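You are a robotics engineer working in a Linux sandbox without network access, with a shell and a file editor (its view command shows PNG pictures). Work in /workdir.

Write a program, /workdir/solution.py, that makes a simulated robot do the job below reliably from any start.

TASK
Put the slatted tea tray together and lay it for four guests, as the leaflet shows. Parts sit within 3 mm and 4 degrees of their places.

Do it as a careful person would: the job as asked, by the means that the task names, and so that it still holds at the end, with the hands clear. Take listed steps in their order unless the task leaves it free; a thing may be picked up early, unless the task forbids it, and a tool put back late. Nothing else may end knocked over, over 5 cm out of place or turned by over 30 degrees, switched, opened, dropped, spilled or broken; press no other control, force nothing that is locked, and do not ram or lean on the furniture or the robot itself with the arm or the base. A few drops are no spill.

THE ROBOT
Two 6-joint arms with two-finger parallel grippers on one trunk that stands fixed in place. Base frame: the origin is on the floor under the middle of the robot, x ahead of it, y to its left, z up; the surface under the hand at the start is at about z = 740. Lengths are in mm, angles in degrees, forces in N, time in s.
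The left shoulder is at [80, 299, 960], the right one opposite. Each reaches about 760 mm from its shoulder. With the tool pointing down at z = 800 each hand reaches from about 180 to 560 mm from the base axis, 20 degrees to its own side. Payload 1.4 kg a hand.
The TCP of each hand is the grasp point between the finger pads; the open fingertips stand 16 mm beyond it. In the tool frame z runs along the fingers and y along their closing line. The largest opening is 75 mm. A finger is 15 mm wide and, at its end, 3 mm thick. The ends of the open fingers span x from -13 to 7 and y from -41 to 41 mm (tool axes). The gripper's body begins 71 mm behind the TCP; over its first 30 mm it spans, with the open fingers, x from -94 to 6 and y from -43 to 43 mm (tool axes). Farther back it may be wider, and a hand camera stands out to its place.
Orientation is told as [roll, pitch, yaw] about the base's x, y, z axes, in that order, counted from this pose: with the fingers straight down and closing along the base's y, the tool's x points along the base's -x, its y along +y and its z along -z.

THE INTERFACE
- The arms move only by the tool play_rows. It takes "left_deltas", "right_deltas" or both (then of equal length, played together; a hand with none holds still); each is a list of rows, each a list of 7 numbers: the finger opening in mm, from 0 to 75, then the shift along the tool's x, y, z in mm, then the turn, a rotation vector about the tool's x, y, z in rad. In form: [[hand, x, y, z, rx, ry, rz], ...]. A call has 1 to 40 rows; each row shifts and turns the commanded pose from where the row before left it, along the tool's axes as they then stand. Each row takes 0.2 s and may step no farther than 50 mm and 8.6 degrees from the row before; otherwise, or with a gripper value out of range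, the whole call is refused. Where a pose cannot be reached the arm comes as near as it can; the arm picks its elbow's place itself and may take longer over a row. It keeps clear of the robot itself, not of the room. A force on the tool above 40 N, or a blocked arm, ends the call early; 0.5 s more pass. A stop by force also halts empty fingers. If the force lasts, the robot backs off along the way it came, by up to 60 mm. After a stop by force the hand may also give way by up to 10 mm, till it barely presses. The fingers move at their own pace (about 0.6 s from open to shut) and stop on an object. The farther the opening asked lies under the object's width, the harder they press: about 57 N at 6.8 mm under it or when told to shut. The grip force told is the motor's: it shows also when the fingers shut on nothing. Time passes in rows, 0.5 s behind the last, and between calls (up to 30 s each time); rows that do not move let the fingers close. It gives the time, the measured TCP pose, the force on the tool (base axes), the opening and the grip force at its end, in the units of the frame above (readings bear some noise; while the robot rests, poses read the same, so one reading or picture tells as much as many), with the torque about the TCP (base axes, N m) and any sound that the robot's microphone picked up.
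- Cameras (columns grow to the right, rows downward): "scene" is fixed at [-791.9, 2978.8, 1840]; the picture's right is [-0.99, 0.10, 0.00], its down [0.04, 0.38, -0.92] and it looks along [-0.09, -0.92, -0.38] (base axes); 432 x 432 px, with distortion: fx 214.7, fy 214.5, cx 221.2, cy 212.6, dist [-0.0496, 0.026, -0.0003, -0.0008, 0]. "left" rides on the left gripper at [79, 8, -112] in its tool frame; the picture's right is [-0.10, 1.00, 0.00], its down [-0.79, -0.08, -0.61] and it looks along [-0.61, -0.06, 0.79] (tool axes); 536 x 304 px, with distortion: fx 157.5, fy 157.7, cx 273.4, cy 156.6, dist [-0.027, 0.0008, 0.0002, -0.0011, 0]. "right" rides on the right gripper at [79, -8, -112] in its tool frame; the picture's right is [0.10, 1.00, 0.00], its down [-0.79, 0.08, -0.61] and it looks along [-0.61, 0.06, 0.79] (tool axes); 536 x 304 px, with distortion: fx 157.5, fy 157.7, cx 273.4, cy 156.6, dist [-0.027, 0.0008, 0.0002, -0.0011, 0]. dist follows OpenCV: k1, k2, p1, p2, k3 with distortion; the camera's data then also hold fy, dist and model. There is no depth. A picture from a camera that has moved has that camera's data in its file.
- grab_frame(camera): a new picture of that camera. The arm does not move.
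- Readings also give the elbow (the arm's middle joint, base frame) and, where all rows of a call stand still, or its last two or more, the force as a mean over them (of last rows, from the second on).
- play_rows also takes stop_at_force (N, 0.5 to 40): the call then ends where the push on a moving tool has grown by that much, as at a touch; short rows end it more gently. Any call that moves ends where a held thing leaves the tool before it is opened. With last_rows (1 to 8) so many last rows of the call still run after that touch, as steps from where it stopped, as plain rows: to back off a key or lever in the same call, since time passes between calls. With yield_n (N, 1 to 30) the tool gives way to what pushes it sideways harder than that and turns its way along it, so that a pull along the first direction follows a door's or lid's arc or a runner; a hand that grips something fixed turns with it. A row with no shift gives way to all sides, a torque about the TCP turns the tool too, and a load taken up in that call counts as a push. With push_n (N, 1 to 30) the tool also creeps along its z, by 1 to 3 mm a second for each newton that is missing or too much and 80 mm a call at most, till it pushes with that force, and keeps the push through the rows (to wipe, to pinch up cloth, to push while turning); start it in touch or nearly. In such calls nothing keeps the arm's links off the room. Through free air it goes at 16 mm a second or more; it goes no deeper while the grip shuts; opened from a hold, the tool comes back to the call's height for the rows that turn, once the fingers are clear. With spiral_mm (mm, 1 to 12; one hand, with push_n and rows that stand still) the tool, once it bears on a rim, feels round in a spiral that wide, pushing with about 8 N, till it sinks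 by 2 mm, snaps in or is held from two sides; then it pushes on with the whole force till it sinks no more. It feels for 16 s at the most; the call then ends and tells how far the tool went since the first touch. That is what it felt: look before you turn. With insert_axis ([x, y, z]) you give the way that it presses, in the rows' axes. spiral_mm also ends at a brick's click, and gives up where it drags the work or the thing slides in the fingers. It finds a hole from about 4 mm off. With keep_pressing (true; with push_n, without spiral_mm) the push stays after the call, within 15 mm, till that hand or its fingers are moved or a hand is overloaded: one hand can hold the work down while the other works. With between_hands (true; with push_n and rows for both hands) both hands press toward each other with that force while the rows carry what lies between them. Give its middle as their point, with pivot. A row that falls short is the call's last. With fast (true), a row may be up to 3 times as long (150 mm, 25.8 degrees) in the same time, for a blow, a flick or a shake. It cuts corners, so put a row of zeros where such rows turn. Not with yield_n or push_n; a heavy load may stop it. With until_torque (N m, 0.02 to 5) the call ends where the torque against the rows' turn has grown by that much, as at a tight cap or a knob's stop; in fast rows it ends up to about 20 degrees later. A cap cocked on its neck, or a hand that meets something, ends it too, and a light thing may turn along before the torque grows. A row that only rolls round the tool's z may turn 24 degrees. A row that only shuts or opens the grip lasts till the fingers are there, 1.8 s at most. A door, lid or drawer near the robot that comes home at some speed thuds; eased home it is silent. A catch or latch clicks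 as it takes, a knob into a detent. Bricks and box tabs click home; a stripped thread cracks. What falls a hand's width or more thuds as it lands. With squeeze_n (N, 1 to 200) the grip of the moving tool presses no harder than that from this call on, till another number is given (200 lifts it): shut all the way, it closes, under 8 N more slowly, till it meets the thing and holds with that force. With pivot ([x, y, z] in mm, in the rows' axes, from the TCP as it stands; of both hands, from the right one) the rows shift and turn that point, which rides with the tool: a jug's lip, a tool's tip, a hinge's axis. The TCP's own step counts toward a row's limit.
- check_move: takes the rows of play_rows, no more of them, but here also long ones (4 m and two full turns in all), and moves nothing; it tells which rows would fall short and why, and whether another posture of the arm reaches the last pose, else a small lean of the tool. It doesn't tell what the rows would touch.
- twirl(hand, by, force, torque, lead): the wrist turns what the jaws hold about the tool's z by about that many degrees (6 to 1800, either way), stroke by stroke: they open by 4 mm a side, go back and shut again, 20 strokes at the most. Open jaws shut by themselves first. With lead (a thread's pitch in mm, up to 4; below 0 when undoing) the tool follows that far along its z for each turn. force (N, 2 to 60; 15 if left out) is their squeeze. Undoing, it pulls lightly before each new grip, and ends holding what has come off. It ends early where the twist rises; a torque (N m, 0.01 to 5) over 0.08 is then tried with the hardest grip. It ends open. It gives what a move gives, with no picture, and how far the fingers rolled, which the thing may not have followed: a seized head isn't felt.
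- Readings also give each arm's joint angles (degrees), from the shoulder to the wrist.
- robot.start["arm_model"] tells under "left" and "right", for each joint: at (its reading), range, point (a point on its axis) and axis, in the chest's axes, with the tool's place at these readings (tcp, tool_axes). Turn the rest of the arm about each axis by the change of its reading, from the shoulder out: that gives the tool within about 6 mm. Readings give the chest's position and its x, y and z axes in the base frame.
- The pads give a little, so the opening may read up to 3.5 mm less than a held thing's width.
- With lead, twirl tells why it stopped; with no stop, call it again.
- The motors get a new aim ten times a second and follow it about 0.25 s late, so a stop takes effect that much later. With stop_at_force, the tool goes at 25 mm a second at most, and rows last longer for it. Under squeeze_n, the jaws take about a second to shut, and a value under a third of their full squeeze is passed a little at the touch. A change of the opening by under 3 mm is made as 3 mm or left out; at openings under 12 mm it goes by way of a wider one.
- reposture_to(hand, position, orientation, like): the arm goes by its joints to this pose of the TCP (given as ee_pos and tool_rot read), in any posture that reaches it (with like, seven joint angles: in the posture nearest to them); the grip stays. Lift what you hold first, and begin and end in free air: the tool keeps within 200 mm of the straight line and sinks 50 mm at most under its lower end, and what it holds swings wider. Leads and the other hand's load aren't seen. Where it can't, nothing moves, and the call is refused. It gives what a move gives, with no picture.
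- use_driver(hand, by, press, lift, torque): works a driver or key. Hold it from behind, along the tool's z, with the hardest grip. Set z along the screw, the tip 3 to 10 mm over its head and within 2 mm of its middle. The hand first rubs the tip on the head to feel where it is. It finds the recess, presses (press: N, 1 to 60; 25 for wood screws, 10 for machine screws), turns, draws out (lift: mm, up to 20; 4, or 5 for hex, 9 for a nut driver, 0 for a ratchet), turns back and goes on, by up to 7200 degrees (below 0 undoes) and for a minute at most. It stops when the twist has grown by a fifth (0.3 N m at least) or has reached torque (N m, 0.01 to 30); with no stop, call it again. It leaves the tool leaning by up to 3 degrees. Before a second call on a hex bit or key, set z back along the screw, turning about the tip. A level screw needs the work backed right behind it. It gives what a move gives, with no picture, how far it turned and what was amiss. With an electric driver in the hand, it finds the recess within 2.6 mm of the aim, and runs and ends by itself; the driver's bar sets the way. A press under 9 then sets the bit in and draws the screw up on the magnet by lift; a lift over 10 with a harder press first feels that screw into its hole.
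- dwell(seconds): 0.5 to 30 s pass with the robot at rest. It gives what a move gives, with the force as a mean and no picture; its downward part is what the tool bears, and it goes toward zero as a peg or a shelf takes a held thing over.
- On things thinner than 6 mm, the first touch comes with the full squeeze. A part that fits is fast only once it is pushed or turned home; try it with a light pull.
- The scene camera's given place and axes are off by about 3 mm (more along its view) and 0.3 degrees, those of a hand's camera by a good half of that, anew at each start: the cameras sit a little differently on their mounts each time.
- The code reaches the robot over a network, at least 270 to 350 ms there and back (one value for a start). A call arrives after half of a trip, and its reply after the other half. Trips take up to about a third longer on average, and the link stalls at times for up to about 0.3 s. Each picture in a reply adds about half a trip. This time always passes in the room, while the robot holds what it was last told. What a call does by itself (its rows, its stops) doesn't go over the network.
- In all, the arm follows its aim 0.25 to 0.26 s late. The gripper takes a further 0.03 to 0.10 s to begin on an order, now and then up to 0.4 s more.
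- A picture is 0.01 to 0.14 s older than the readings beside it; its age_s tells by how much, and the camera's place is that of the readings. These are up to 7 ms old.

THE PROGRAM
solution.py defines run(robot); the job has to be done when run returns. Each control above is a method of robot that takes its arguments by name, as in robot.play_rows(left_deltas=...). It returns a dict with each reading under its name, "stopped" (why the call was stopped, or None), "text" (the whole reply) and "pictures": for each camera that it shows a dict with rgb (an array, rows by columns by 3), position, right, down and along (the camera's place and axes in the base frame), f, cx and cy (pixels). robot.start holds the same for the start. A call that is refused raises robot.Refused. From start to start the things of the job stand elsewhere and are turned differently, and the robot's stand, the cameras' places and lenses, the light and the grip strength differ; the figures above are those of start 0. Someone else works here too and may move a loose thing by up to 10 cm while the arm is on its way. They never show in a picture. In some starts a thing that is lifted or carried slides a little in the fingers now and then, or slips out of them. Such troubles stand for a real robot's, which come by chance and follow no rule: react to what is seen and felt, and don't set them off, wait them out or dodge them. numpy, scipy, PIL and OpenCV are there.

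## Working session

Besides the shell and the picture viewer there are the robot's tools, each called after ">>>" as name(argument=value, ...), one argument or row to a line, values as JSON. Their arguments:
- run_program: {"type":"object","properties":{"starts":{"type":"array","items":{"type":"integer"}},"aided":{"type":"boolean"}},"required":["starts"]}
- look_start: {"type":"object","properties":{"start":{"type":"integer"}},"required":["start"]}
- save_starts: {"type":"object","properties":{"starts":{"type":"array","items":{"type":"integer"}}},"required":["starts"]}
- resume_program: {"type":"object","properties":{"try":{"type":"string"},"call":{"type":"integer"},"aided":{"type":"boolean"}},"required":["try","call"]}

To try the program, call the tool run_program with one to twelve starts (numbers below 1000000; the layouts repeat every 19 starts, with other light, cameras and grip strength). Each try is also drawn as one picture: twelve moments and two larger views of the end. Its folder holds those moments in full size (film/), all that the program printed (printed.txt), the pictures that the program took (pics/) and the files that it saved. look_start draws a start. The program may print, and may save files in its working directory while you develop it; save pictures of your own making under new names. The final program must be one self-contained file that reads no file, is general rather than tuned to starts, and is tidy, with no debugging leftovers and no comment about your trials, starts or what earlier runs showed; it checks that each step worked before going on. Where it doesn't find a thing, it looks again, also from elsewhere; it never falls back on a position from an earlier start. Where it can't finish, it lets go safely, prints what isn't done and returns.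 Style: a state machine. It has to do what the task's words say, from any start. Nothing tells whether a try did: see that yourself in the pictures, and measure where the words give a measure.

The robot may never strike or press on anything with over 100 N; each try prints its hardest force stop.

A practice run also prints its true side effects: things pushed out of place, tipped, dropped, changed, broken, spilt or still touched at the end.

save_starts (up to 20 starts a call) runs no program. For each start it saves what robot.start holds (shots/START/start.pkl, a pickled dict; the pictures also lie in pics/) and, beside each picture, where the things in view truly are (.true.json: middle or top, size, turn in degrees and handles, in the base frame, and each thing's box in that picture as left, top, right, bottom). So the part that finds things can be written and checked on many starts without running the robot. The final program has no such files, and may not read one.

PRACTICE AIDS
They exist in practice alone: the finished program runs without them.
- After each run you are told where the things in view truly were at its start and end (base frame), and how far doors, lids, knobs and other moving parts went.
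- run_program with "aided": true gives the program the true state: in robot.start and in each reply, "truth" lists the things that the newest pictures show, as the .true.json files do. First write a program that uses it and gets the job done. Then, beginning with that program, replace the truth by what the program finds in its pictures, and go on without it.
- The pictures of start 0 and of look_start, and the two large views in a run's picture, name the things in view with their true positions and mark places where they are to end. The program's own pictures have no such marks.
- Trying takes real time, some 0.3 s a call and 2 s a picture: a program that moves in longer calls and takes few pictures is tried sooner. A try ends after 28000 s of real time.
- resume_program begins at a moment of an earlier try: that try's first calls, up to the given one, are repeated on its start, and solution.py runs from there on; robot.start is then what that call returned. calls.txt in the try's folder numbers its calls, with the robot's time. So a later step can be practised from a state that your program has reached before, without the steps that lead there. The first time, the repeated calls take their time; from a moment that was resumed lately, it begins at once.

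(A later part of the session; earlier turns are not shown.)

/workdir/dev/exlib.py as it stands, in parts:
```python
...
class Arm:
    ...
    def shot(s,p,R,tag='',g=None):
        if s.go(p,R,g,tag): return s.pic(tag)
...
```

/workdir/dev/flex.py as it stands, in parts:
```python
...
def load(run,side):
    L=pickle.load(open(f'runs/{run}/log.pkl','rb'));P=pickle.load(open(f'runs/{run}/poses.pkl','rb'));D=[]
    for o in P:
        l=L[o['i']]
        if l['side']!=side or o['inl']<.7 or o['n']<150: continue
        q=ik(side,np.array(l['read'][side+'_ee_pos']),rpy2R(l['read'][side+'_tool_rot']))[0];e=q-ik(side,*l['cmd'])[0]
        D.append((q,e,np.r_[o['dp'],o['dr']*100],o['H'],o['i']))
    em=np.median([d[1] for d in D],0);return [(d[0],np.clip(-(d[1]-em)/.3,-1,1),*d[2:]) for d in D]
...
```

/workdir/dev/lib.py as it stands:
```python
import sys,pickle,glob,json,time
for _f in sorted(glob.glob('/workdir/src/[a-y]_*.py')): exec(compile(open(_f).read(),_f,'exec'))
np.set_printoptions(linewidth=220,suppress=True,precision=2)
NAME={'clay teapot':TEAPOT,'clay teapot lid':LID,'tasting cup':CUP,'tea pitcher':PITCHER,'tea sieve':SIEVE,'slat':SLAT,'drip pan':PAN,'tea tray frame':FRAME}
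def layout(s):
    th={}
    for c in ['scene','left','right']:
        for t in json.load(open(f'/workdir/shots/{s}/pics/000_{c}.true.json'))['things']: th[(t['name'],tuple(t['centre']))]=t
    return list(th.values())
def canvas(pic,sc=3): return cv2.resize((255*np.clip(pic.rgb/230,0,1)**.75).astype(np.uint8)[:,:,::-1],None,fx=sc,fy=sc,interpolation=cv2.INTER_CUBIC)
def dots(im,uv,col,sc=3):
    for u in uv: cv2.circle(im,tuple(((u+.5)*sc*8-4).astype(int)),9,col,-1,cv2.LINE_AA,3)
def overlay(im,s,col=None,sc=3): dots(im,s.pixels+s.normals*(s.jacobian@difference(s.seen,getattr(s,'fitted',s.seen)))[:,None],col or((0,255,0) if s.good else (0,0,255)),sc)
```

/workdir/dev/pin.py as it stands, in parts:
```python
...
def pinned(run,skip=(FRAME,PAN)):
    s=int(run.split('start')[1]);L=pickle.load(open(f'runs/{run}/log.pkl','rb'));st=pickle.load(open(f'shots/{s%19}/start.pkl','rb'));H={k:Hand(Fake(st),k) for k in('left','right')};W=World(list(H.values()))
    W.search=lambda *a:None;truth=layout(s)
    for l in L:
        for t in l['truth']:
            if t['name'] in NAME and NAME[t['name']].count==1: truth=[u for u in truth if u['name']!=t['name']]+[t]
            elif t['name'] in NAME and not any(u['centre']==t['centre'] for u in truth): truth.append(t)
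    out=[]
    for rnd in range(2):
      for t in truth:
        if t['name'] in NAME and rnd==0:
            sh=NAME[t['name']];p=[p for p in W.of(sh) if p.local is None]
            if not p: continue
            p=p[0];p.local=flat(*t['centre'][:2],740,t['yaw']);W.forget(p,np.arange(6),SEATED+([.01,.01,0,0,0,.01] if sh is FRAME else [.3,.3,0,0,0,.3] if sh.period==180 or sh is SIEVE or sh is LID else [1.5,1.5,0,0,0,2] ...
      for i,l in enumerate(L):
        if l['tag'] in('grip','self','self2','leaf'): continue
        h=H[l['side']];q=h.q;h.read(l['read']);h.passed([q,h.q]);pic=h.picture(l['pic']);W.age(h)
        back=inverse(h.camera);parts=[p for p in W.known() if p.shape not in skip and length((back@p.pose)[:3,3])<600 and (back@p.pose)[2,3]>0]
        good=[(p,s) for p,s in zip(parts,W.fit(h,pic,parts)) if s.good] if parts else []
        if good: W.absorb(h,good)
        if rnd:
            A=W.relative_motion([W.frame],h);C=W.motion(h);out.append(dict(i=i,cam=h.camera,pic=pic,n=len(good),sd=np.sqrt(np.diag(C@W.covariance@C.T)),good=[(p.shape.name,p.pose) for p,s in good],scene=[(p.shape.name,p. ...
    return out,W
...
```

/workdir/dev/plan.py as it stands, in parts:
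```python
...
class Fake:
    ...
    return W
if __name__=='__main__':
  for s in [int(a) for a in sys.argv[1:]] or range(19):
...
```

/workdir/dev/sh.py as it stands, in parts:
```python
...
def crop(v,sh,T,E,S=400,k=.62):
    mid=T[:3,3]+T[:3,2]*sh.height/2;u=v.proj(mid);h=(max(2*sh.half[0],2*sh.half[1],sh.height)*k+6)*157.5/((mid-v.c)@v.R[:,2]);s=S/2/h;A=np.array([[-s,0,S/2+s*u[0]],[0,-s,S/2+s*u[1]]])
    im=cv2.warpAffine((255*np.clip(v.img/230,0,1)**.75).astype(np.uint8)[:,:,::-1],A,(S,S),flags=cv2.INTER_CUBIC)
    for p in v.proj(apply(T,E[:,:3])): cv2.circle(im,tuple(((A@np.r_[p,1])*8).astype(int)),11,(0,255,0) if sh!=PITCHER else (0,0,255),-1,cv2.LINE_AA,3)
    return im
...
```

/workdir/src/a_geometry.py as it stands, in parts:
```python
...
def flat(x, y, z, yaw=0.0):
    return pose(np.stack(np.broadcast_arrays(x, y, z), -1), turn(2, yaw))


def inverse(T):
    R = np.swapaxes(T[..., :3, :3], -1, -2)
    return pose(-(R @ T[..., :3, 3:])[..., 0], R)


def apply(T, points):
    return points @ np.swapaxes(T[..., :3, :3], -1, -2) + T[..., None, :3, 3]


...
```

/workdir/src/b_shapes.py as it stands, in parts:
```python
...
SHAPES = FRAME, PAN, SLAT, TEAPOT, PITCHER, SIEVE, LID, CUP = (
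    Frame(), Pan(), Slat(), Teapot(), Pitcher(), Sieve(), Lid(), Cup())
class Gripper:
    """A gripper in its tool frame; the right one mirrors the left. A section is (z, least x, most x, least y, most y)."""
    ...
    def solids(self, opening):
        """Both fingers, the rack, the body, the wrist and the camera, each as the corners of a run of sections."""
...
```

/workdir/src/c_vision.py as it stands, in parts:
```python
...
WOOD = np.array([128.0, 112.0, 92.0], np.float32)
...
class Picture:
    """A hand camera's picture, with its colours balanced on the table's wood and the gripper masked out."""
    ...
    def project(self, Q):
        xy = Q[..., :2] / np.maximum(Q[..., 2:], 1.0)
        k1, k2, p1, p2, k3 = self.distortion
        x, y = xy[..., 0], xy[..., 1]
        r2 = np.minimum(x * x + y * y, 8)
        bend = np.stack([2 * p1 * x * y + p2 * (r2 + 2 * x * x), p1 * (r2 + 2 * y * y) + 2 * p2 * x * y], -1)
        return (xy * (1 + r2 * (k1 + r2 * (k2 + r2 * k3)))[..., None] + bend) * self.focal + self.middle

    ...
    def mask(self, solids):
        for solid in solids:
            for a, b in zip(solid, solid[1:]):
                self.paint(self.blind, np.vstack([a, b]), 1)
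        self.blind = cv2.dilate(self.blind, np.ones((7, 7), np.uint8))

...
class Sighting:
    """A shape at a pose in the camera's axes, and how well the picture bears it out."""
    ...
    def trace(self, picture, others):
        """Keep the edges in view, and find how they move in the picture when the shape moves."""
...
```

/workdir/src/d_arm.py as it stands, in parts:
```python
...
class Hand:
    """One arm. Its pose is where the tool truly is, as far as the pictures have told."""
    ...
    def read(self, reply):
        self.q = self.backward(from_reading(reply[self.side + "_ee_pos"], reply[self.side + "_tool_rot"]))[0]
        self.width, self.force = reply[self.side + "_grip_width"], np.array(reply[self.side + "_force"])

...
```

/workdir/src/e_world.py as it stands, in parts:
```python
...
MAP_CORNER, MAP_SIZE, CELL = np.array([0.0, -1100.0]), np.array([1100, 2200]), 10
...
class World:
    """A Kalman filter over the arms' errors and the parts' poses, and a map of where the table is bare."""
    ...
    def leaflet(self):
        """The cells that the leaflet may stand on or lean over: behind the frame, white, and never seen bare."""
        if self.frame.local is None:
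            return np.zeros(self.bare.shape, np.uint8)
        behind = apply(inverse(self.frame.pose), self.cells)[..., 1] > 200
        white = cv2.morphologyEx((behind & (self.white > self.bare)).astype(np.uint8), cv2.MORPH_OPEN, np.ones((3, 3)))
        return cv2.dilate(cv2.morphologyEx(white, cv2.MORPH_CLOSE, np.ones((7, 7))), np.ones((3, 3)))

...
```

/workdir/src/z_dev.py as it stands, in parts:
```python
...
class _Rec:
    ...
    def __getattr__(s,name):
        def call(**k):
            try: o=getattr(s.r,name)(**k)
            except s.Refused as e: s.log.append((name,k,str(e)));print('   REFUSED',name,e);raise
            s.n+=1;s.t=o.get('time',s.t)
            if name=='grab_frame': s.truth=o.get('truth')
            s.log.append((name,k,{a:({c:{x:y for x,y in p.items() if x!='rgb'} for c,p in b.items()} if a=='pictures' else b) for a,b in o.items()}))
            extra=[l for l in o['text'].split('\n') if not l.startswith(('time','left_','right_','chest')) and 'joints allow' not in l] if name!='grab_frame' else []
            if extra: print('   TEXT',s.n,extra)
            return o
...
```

```bash
cd /workdir && cat > dev/runlib.py <<'E'
from lib import *
from PIL import Image
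class Run:
    def __init__(s,name):
        s.dir=f'/workdir/runs/{name}';s.L=pickle.load(open(s.dir+'/log.pkl','rb'));s.looks={l['n']:l for l in s.L['looks'] if l['n']}
        s.calls=[c for c in s.L['log'] if isinstance(c[2],dict)]
    def pic(s,n):
        l=s.looks[n];side=l['side'];shot=dict(s.calls[n-1][2]['pictures'][side]);shot['rgb']=np.array(Image.open(f'{s.dir}/pics/{n:03d}_{side}.png').convert('RGB'))
        p=Picture(shot,WOOD);p.mask([apply(inverse(l['mount']),x) for x in Gripper(1 if side=='left' else -1).solids(l['width'])[:4]]);return p
    def parts(s,n):
        by={x.name:x for x in SHAPES};return [(by[a],T,v,lost) for a,T,v,lost in s.looks[n]['parts']]
    def draw(s,n,sc=3,crop=None,mark=True):
        p=s.pic(n);im=canvas(p,sc);back=inverse(s.looks[n]['cam']);P=s.parts(n)
        for i,(sh,T,v,lost) in enumerate(P if mark else []):
            g=Sighting(sh,back@T);g.trace(p,[(a,inverse(back@b)) for j,(a,b,_,l) in enumerate(P) if j!=i and not l]);dots(im,g.pixels,(0,255,0) if v else (0,0,255) if lost else (255,128,0),sc)
        if crop: im=im[crop[1]*sc:crop[3]*sc,crop[0]*sc:crop[2]*sc]
        return np.ascontiguousarray(im[::-1,::-1])
def sheet(ims,cols,name='v/a.png'):
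    while len(ims)%cols: ims.append(np.zeros_like(ims[0]))
    cv2.imwrite('/workdir/'+name,np.vstack([np.hstack(ims[i:i+cols]) for i in range(0,len(ims),cols)]))
if __name__=='__main__':
    R=Run(sys.argv[1]);mode=sys.argv[2];ns=[int(a) for a in sys.argv[3:]]
    ims=[R.draw(n,*((6,(213,90,333,200)) if mode[0]=='c' else (3,(150,50,400,250)) if mode[0]=='m' else (2,None) if mode[0]=='s' else (3,None)),mark=not mode.endswith('-')) for n in ns]
    for im,n in zip(ims,ns): cv2.putText(im,str(n),(5,20),0,.7,(0,255,255),2)
    sheet(ims,min(len(ims),2) if mode[0] in 'cms' else 1)
E
python3 dev/runlib.py 011_start1 c 440 442 453 465
```

```text
Traceback (most recent call last):
  File "/workdir/dev/runlib.py", line 23, in <module>
    ims=[R.draw(n,*((6,(213,90,333,200)) if mode[0]=='c' else (3,(150,50,400,250)) if mode[0]=='m' else (2,None) if mode[0]=='s' else (3,None)),mark=not mode.endswith('-')) for n in ns]
         ~~~~~~^^^^^^^^^^^^^^^^^^^^^^^^^^^^^^^^^^^^^^^^^^^^^^^^^^^^^^^^^^^^^^^^^^^^^^^^^^^^^^^^^^^^^^^^^^^^^^^^^^^^^^^^^^^^^^^^^^^^^^^^^^^^^^^^^^^^^^^^^^^^^^^^^^^^^^^^^^^^^
  File "/workdir/dev/runlib.py", line 13, in draw
    p=s.pic(n);im=canvas(p,sc);back=inverse(s.looks[n]['cam']);P=s.parts(n)
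  File "/workdir/dev/runlib.py", line 8, in pic
    l=s.looks[n];side=l['side'];shot=dict(s.calls[n-1][2]['pictures'][side]);shot['rgb']=np.array(Image.open(f'{s.dir}/pics/{n:03d}_{side}.png').convert('RGB'))
                                                                                                  ~~~~~~~~~~^^^^^^^^^^^^^^^^^^^^^^^^^^^^^^^^^^^^
FileNotFoundError: [Errno 2] No such file or directory: '/workdir/runs/011_start1/pics/440_left.png'
```

View /workdir/v/a.png

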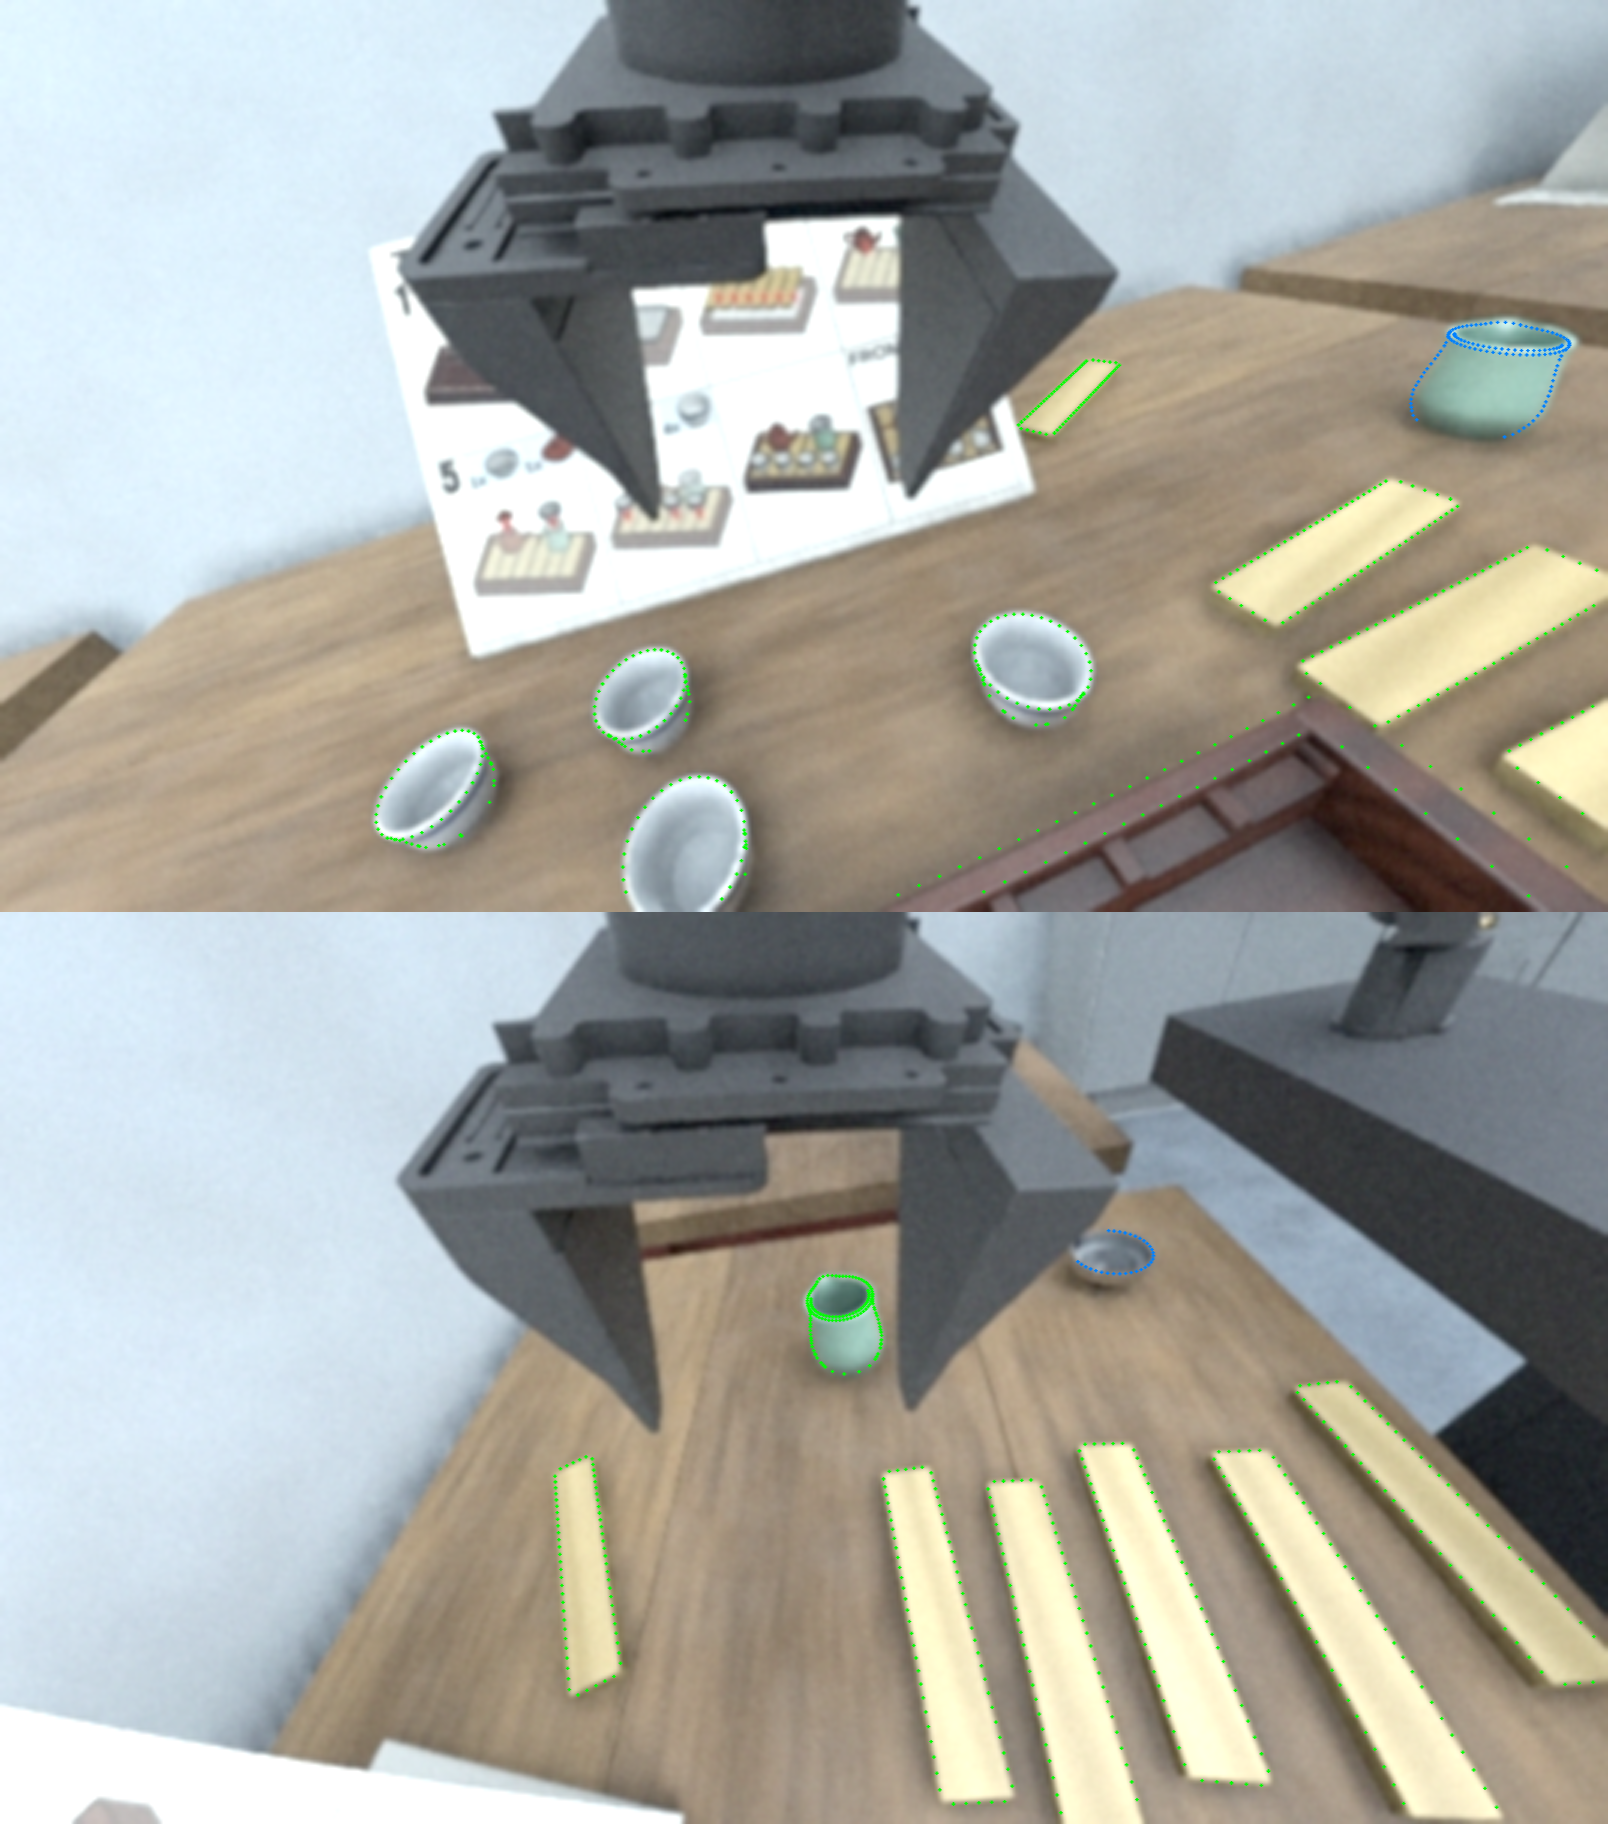

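```bash
cd /workdir && ls runs/011_start1/pics | wc -l; ls runs/011_start1/pics | head -12; ls runs/011_start1/pics | tail -8; sed -n 1,12p runs/011_start1/calls.txt; python3 -c "
import pickle
L=pickle.load(open('runs/011_start1/log.pkl','rb'));print(len(L['looks']),[l['n'] for l in L['looks']][:20])"; du -sh runs/*; df -h /workdir
```

```text
1326
000_left.json
000_left.png
000_right.json
000_right.png
000_scene.json
000_scene.png
006_left.json
006_left.png
009_left.json
009_left.png
011_left.json
011_left.png
993_left.json
993_left.png
995_left.json
995_left.png
996_left.json
996_left.png
998_left.json
998_left.png
1 0.9 s reposture_to
2 2.7 s reposture_to
3 6.1 s play_rows
4 9.2 s play_rows
5 9.6 s grab_frame
6 12.6 s play_rows
7 13.0 s grab_frame
8 15.8 s play_rows
9 16.1 s grab_frame
10 18.9 s play_rows
11 19.3 s grab_frame
12 21.6 s play_rows
662 [0, 0, 5, 7, 9, 11, 14, 16, 18, 20, 23, 25, 27, 29, 31, 33, 35, 38, 40, 42]
776K	runs/002_start4
12M	runs/003_start0
133M	runs/004_start12
333M	runs/005_start11
306M	runs/005_start17
307M	runs/005_start6
33M	runs/006_start17
4.1M	runs/007_start0
4.1M	runs/008_start0
4.0M	runs/009_start0
4.1M	runs/009_start15
4.0M	runs/009_start7
4.0M	runs/010_start7
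187M	runs/011_start1
Filesystem      Size  Used Avail Use% Mounted on
/dev/vda        252G  2.8G   79G   4% /
```

```bash
cd /workdir && python3 - <<'E'
import re
s=open('dev/runlib.py').read()
s=s.replace("        s.calls=[c","        files=sorted([f for f in glob.glob(s.dir+'/pics/*.png') if '/000_' not in f],key=lambda f:int(f.split('/')[-1].split('_')[0]));s.file=dict(zip(sorted(s.looks),files))\n        if len(files)!=len(s.looks): print('COUNT',len(files),len(s.looks))\n        s.calls=[c").replace("Image.open(f'{s.dir}/pics/{n:03d}_{side}.png')","Image.open(s.file[n])")
open('dev/runlib.py','w').write(s)
E
python3 dev/runlib.py 011_start1 c 440 442 453 465 && echo ok
```

```text
ok
```

View /workdir/v/a.png

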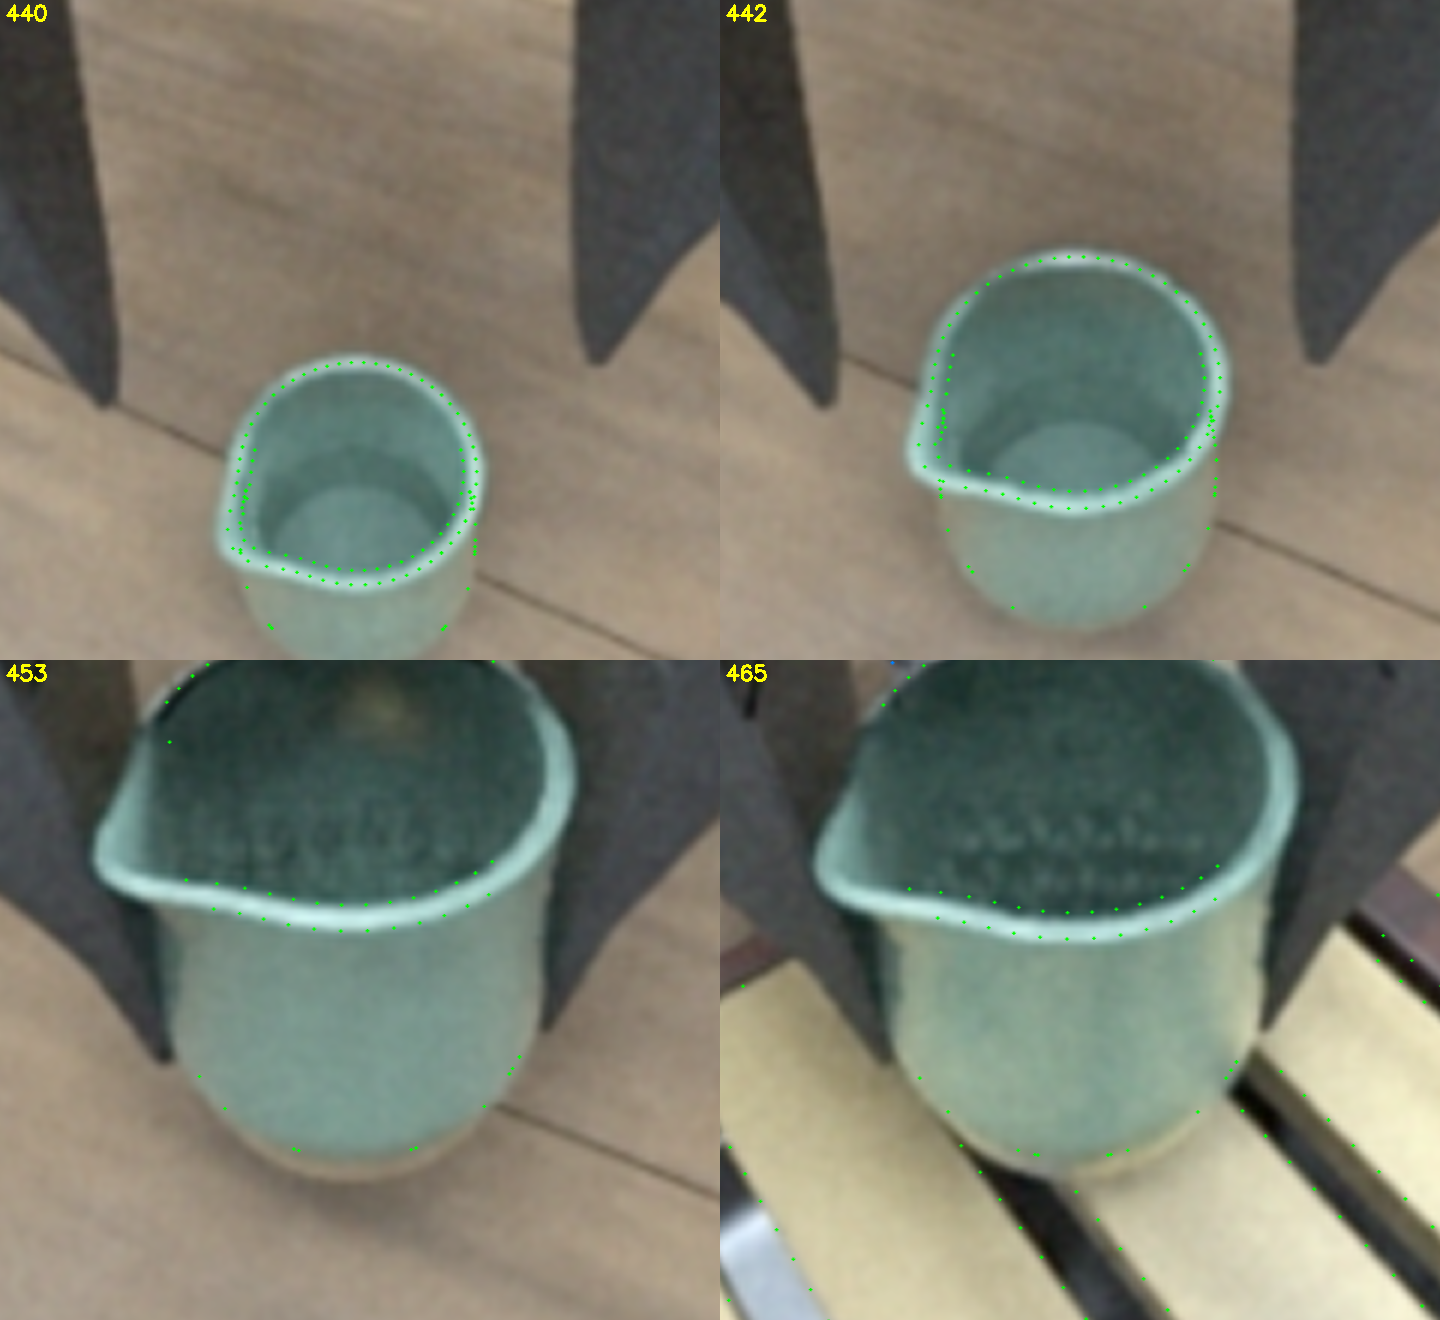

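```bash
cd /workdir && cat > /tmp/l.py <<'E'
import sys;sys.path.insert(0,'/workdir/dev')
from lib import *
for s in range(19):
    T=layout(s);F=[t for t in T if t['name']=='tea tray frame'];o=[t for t in T if t['name'] not in NAME]
    f=F[0] if F else None
    print(s,len(T)-len(o),f and (f['centre'],f['yaw']),[(t['name'][:12],t['centre'],t.get('size'),t.get('yaw'),t.get('tilt')) for t in o])
E
python3 /tmp/l.py | cut -c1-330; python3 -c "
import pickle
L=pickle.load(open('/workdir/runs/011_start1/log.pkl','rb'))
d={}
for l in L['looks'][:14]:
  for t in l['truth']: d[t['name']]=t
for t in d.values(): print(t)"
```

```text
0 15 ([420.0, 350.0, 764.0], -90.0) [('jasmine', [475.0, -690.0, 758.0], [46.0, 46.0, 36.0], -65.0, 0)]
1 16 ([320.0, 350.0, 764.0], -90.0) []
2 15 ([370.0, 350.0, 764.0], -90.0) [('jasmine', [425.0, -690.0, 758.0], [46.0, 46.0, 36.0], -65.0, 0)]
3 16 ([474.0, 21.0, 764.0], -135.0) []
4 16 ([320.0, 400.0, 764.0], -90.0) []
5 16 ([370.0, 350.0, 764.0], -90.0) []
6 16 ([370.0, 350.0, 764.0], -90.0) []
7 15 ([370.0, 350.0, 764.0], -90.0) []
8 16 ([320.0, 350.0, 764.0], -90.0) []
9 16 ([420.0, 350.0, 764.0], -90.0) []
10 16 ([320.0, 350.0, 764.0], -90.0) []
11 15 ([320.0, -250.0, 764.0], -90.0) []
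12 15 ([320.0, 350.0, 764.0], -90.0) []
13 16 ([320.0, -250.0, 764.0], -90.0) []
14 16 ([370.0, 350.0, 764.0], -90.0) []
15 16 ([370.0, 350.0, 764.0], -90.0) []
16 16 ([320.0, 350.0, 764.0], -90.0) []
17 16 ([320.0, 350.0, 764.0], -90.0) []
18 16 ([420.0, 350.0, 764.0], -90.0) []
{'name': 'drip pan', 'centre': [298.0, 569.0, 752.0], 'size': [234.0, 134.0, 25.0], 'yaw': -1.0, 'tilt': 0, 'foot_top_z': [740.0, 765.0]}
{'name': 'slat', 'centre': [522.0, 92.0, 746.0], 'size': [30.0, 158.0, 12.0], 'yaw': 175.0, 'tilt': 0, 'foot_top_z': [740.0, 752.0]}
{'name': 'clay teapot', 'centre': [318.0, 859.0, 768.0], 'size': [113.0, 57.0, 57.0], 'yaw': -161.0, 'tilt': 0, 'foot_top_z': [740.0, 797.0]}
{'name': 'clay teapot lid', 'centre': [448.0, 744.0, 754.0], 'size': [42.0, 42.0, 29.0], 'yaw': 41.0, 'tilt': 0, 'foot_top_z': [740.0, 769.0]}
{'name': 'tea pitcher', 'centre': [545.0, -111.0, 773.0], 'size': [57.0, 56.0, 66.0], 'yaw': -35.0, 'tilt': 0, 'foot_top_z': [740.0, 806.0]}
{'name': 'tea sieve', 'centre': [330.0, -109.0, 753.0], 'size': [58.0, 58.0, 26.0], 'yaw': 169.0, 'tilt': 0, 'foot_top_z': [740.0, 766.0]}
{'name': 'tasting cup', 'centre': [497.0, 227.0, 756.0], 'size': [48.0, 47.0, 32.0], 'yaw': 38.0, 'tilt': 0, 'foot_top_z': [740.0, 772.0]}
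{'name': 'tea tray frame', 'centre': [320.0, 350.0, 764.0], 'size': [272.0, 176.0, 48.0], 'yaw': -90.0, 'tilt': 0, 'foot_top_z': [740.0, 788.0]}
{'name': 'jasmine', 'centre': [375.0, -690.0, 758.0], 'size': [46.0, 46.0, 36.0], 'yaw': -65.0, 'tilt': 0, 'foot_top_z': [740.0, 776.0]}
{'name': 'oolong', 'centre': [305.0, -775.0, 758.0], 'size': [46.0, 46.0, 36.0], 'yaw': -90.0, 'tilt': 0, 'foot_top_z': [740.0, 776.0]}
{'name': 'leaflet', 'centre': [715.0, 406.0, 873.0], 'size': [420.0, 193.0, 265.0], 'yaw': -79.0, 'tilt': 0, 'foot_top_z': [740.0, 1005.0]}
{'name': 'tea brick', 'centre': [455.0, -785.0, 751.0], 'size': [76.0, 32.0, 22.0], 'yaw': -15.0, 'tilt': 0, 'foot_top_z': [740.0, 762.0]}
```

```bash
cd /workdir && cat > dev/mapv.py <<'E'
from runlib import *
from plan import Fake
def mapview(name,upto=10):
    R=Run(name);st=pickle.load(open(f'shots/{int(name.split("start")[1])%19}/start.pkl','rb'));W=World([Hand(Fake(st),k) for k in('left','right')])
    W.bare,W.white=R.L['bare'],R.L['white'];P=R.parts(sorted(R.looks)[upto]);W.frame.local=P[0][1]
    im=np.zeros(W.bare.shape+(3,),np.uint8);im[W.bare>W.white]=(60,90,120);im[W.white>W.bare]=(200,200,200);im[W.leaflet()>0,2]=255
    im=cv2.resize(im,None,fx=5,fy=5,interpolation=cv2.INTER_NEAREST);px=lambda p:((p[...,:2]-MAP_CORNER)/2)[...,::-1].astype(np.int32)
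    d={}
    for l in R.L['looks'][:upto+4]:
        for t in l['truth'] or []: d[t['name'],tuple(t['centre'])]=t
    for t in d.values():
        a,b=np.array(t['size'][:2])/2;cv2.polylines(im,[px(apply(flat(*t['centre'],t['yaw']),np.array([(a,b,0),(a,-b,0),(-a,-b,0),(-a,b,0)])))],True,(0,255,0))
    return np.ascontiguousarray(im[::-1,::-1])
if __name__=='__main__': sheet([mapview(a) for a in sys.argv[1:]],1)
E
python3 dev/mapv.py 011_start1 && echo ok
```

```text
ok
```

View /workdir/v/a.png

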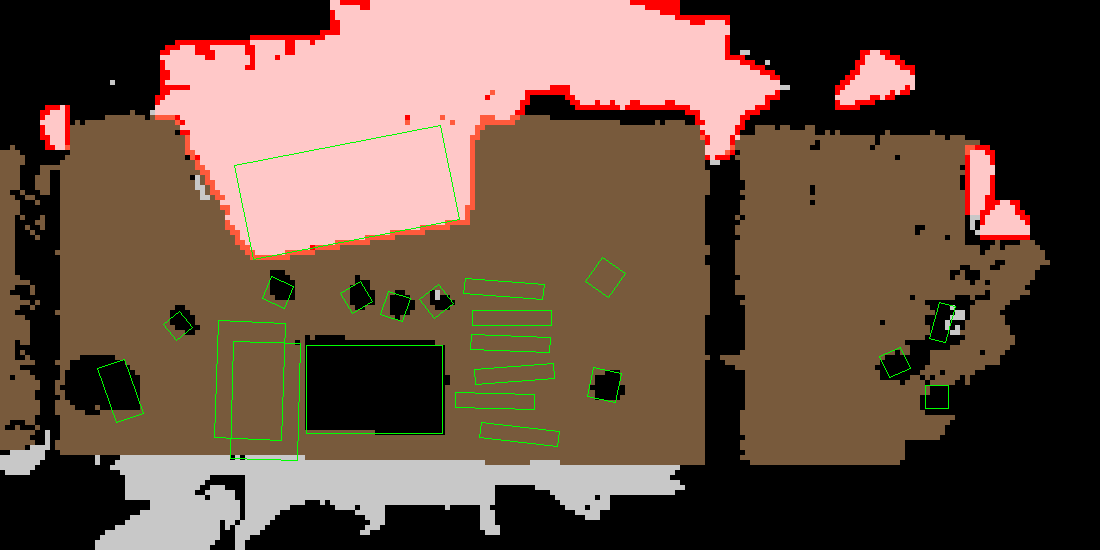

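```bash
cd /workdir && cat dev/leaf.py | head -30; cat > /tmp/l.py <<'E'
import sys;sys.path.insert(0,'/workdir/dev')
from runlib import *
R=Run('011_start1');ims=[]
for n in sorted(R.looks)[:60]:
    l=R.looks[n];t=[t for t in l['truth'] if t['name']=='leaflet']
    if not t or n not in(7,9,11,47,49): continue
    t=t[0];T=flat(*t['centre'][:2],740,t['yaw']);p=R.pic(n);im=canvas(p,2)
    for d,col in((71,(0,0,255)),(96,(0,255,0)),(135,(255,0,0))):
        P=np.vstack([np.linspace((s*210,-96,0),(s*210,-96+d,265),20) for s in(-1,1)]+[np.linspace((-210,-96+d,265),(210,-96+d,265),20)])
        dots(im,p.project(apply(inverse(l['cam'])@T,P)),col,2)
    ims.append(np.ascontiguousarray(im[::-1,::-1]))
print(len(ims));sheet(ims[:2],1)
E
python3 /tmp/l.py
```

```text
import pickle,cv2,numpy as np
L=pickle.load(open('runs/004_start12/log.pkl','rb'))
def K_(p): return np.array([[p['f'],0,p['cx']],[0,p['fy'],p['cy']],[0,0,1]])
def proj(p,xy):
    o,_=cv2.projectPoints(np.c_[xy,np.ones(len(xy))],np.zeros(3),np.zeros(3),K_(p),p['dist']);return o[:,0]
def unproj(p,uv): return cv2.undistortPoints(np.array(uv,float)[:,None],K_(p),p['dist'])[:,0]
S=4;M=20
gx,gy=np.meshgrid(np.arange(-136-M,136+M+.01,1/S),np.arange(88+M,-88-M-.01,-1/S))
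def warp(p,H):
    q=cv2.perspectiveTransform(np.c_[gx.ravel(),gy.ravel()][None],H)[0]
    x,y=q[:,0],q[:,1];r2=x*x+y*y;k1,k2,p1,p2,_=p['dist'];k=1+k1*r2+k2*r2*r2
    u=p['f']*(x*k+2*p1*x*y+p2*(r2+2*x*x))+p['cx'];v=p['fy']*(y*k+p1*(r2+2*y*y)+2*p2*x*y)+p['cy']
    return cv2.remap(p['rgb'].astype(np.float32),u.reshape(gx.shape).astype(np.float32),v.reshape(gx.shape).astype(np.float32),cv2.INTER_CUBIC)
C=np.array([[-136,88],[136,88],[136,-88],[-136,-88]],np.float32)
outs=[]
for i in range(4,14):
    p=L[i]['pic'];g=cv2.cvtColor(p['rgb'],cv2.COLOR_RGB2GRAY)
    m=(cv2.GaussianBlur(g,(0,0),.7)<75).astype(np.uint8);m[125:]=0
    cs,_=cv2.findContours(m,cv2.RETR_EXTERNAL,cv2.CHAIN_APPROX_NONE)
    best=None
    for c in cs:
        h=cv2.convexHull(c);a=cv2.approxPolyDP(h,2.5,True)
        if len(a)==4 and cv2.contourArea(a)>2000 and (best is None or a[:,0,0].mean()<best[:,0].mean()): best=a[:,0].astype(float)
    if best is None: print(i,'no');continue
    b=best[np.argsort(-best[:,1])];top=b[:2][np.argsort(-b[:2,0])];bot=b[2:][np.argsort(b[2:,0])]
    H=cv2.getPerspectiveTransform(C,unproj(p,np.r_[top,bot]).astype(np.float32))
    for it in range(4):
        w=warp(p,H).mean(2);lines=[]
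        for side in range(4):
            pts=[]
1
```

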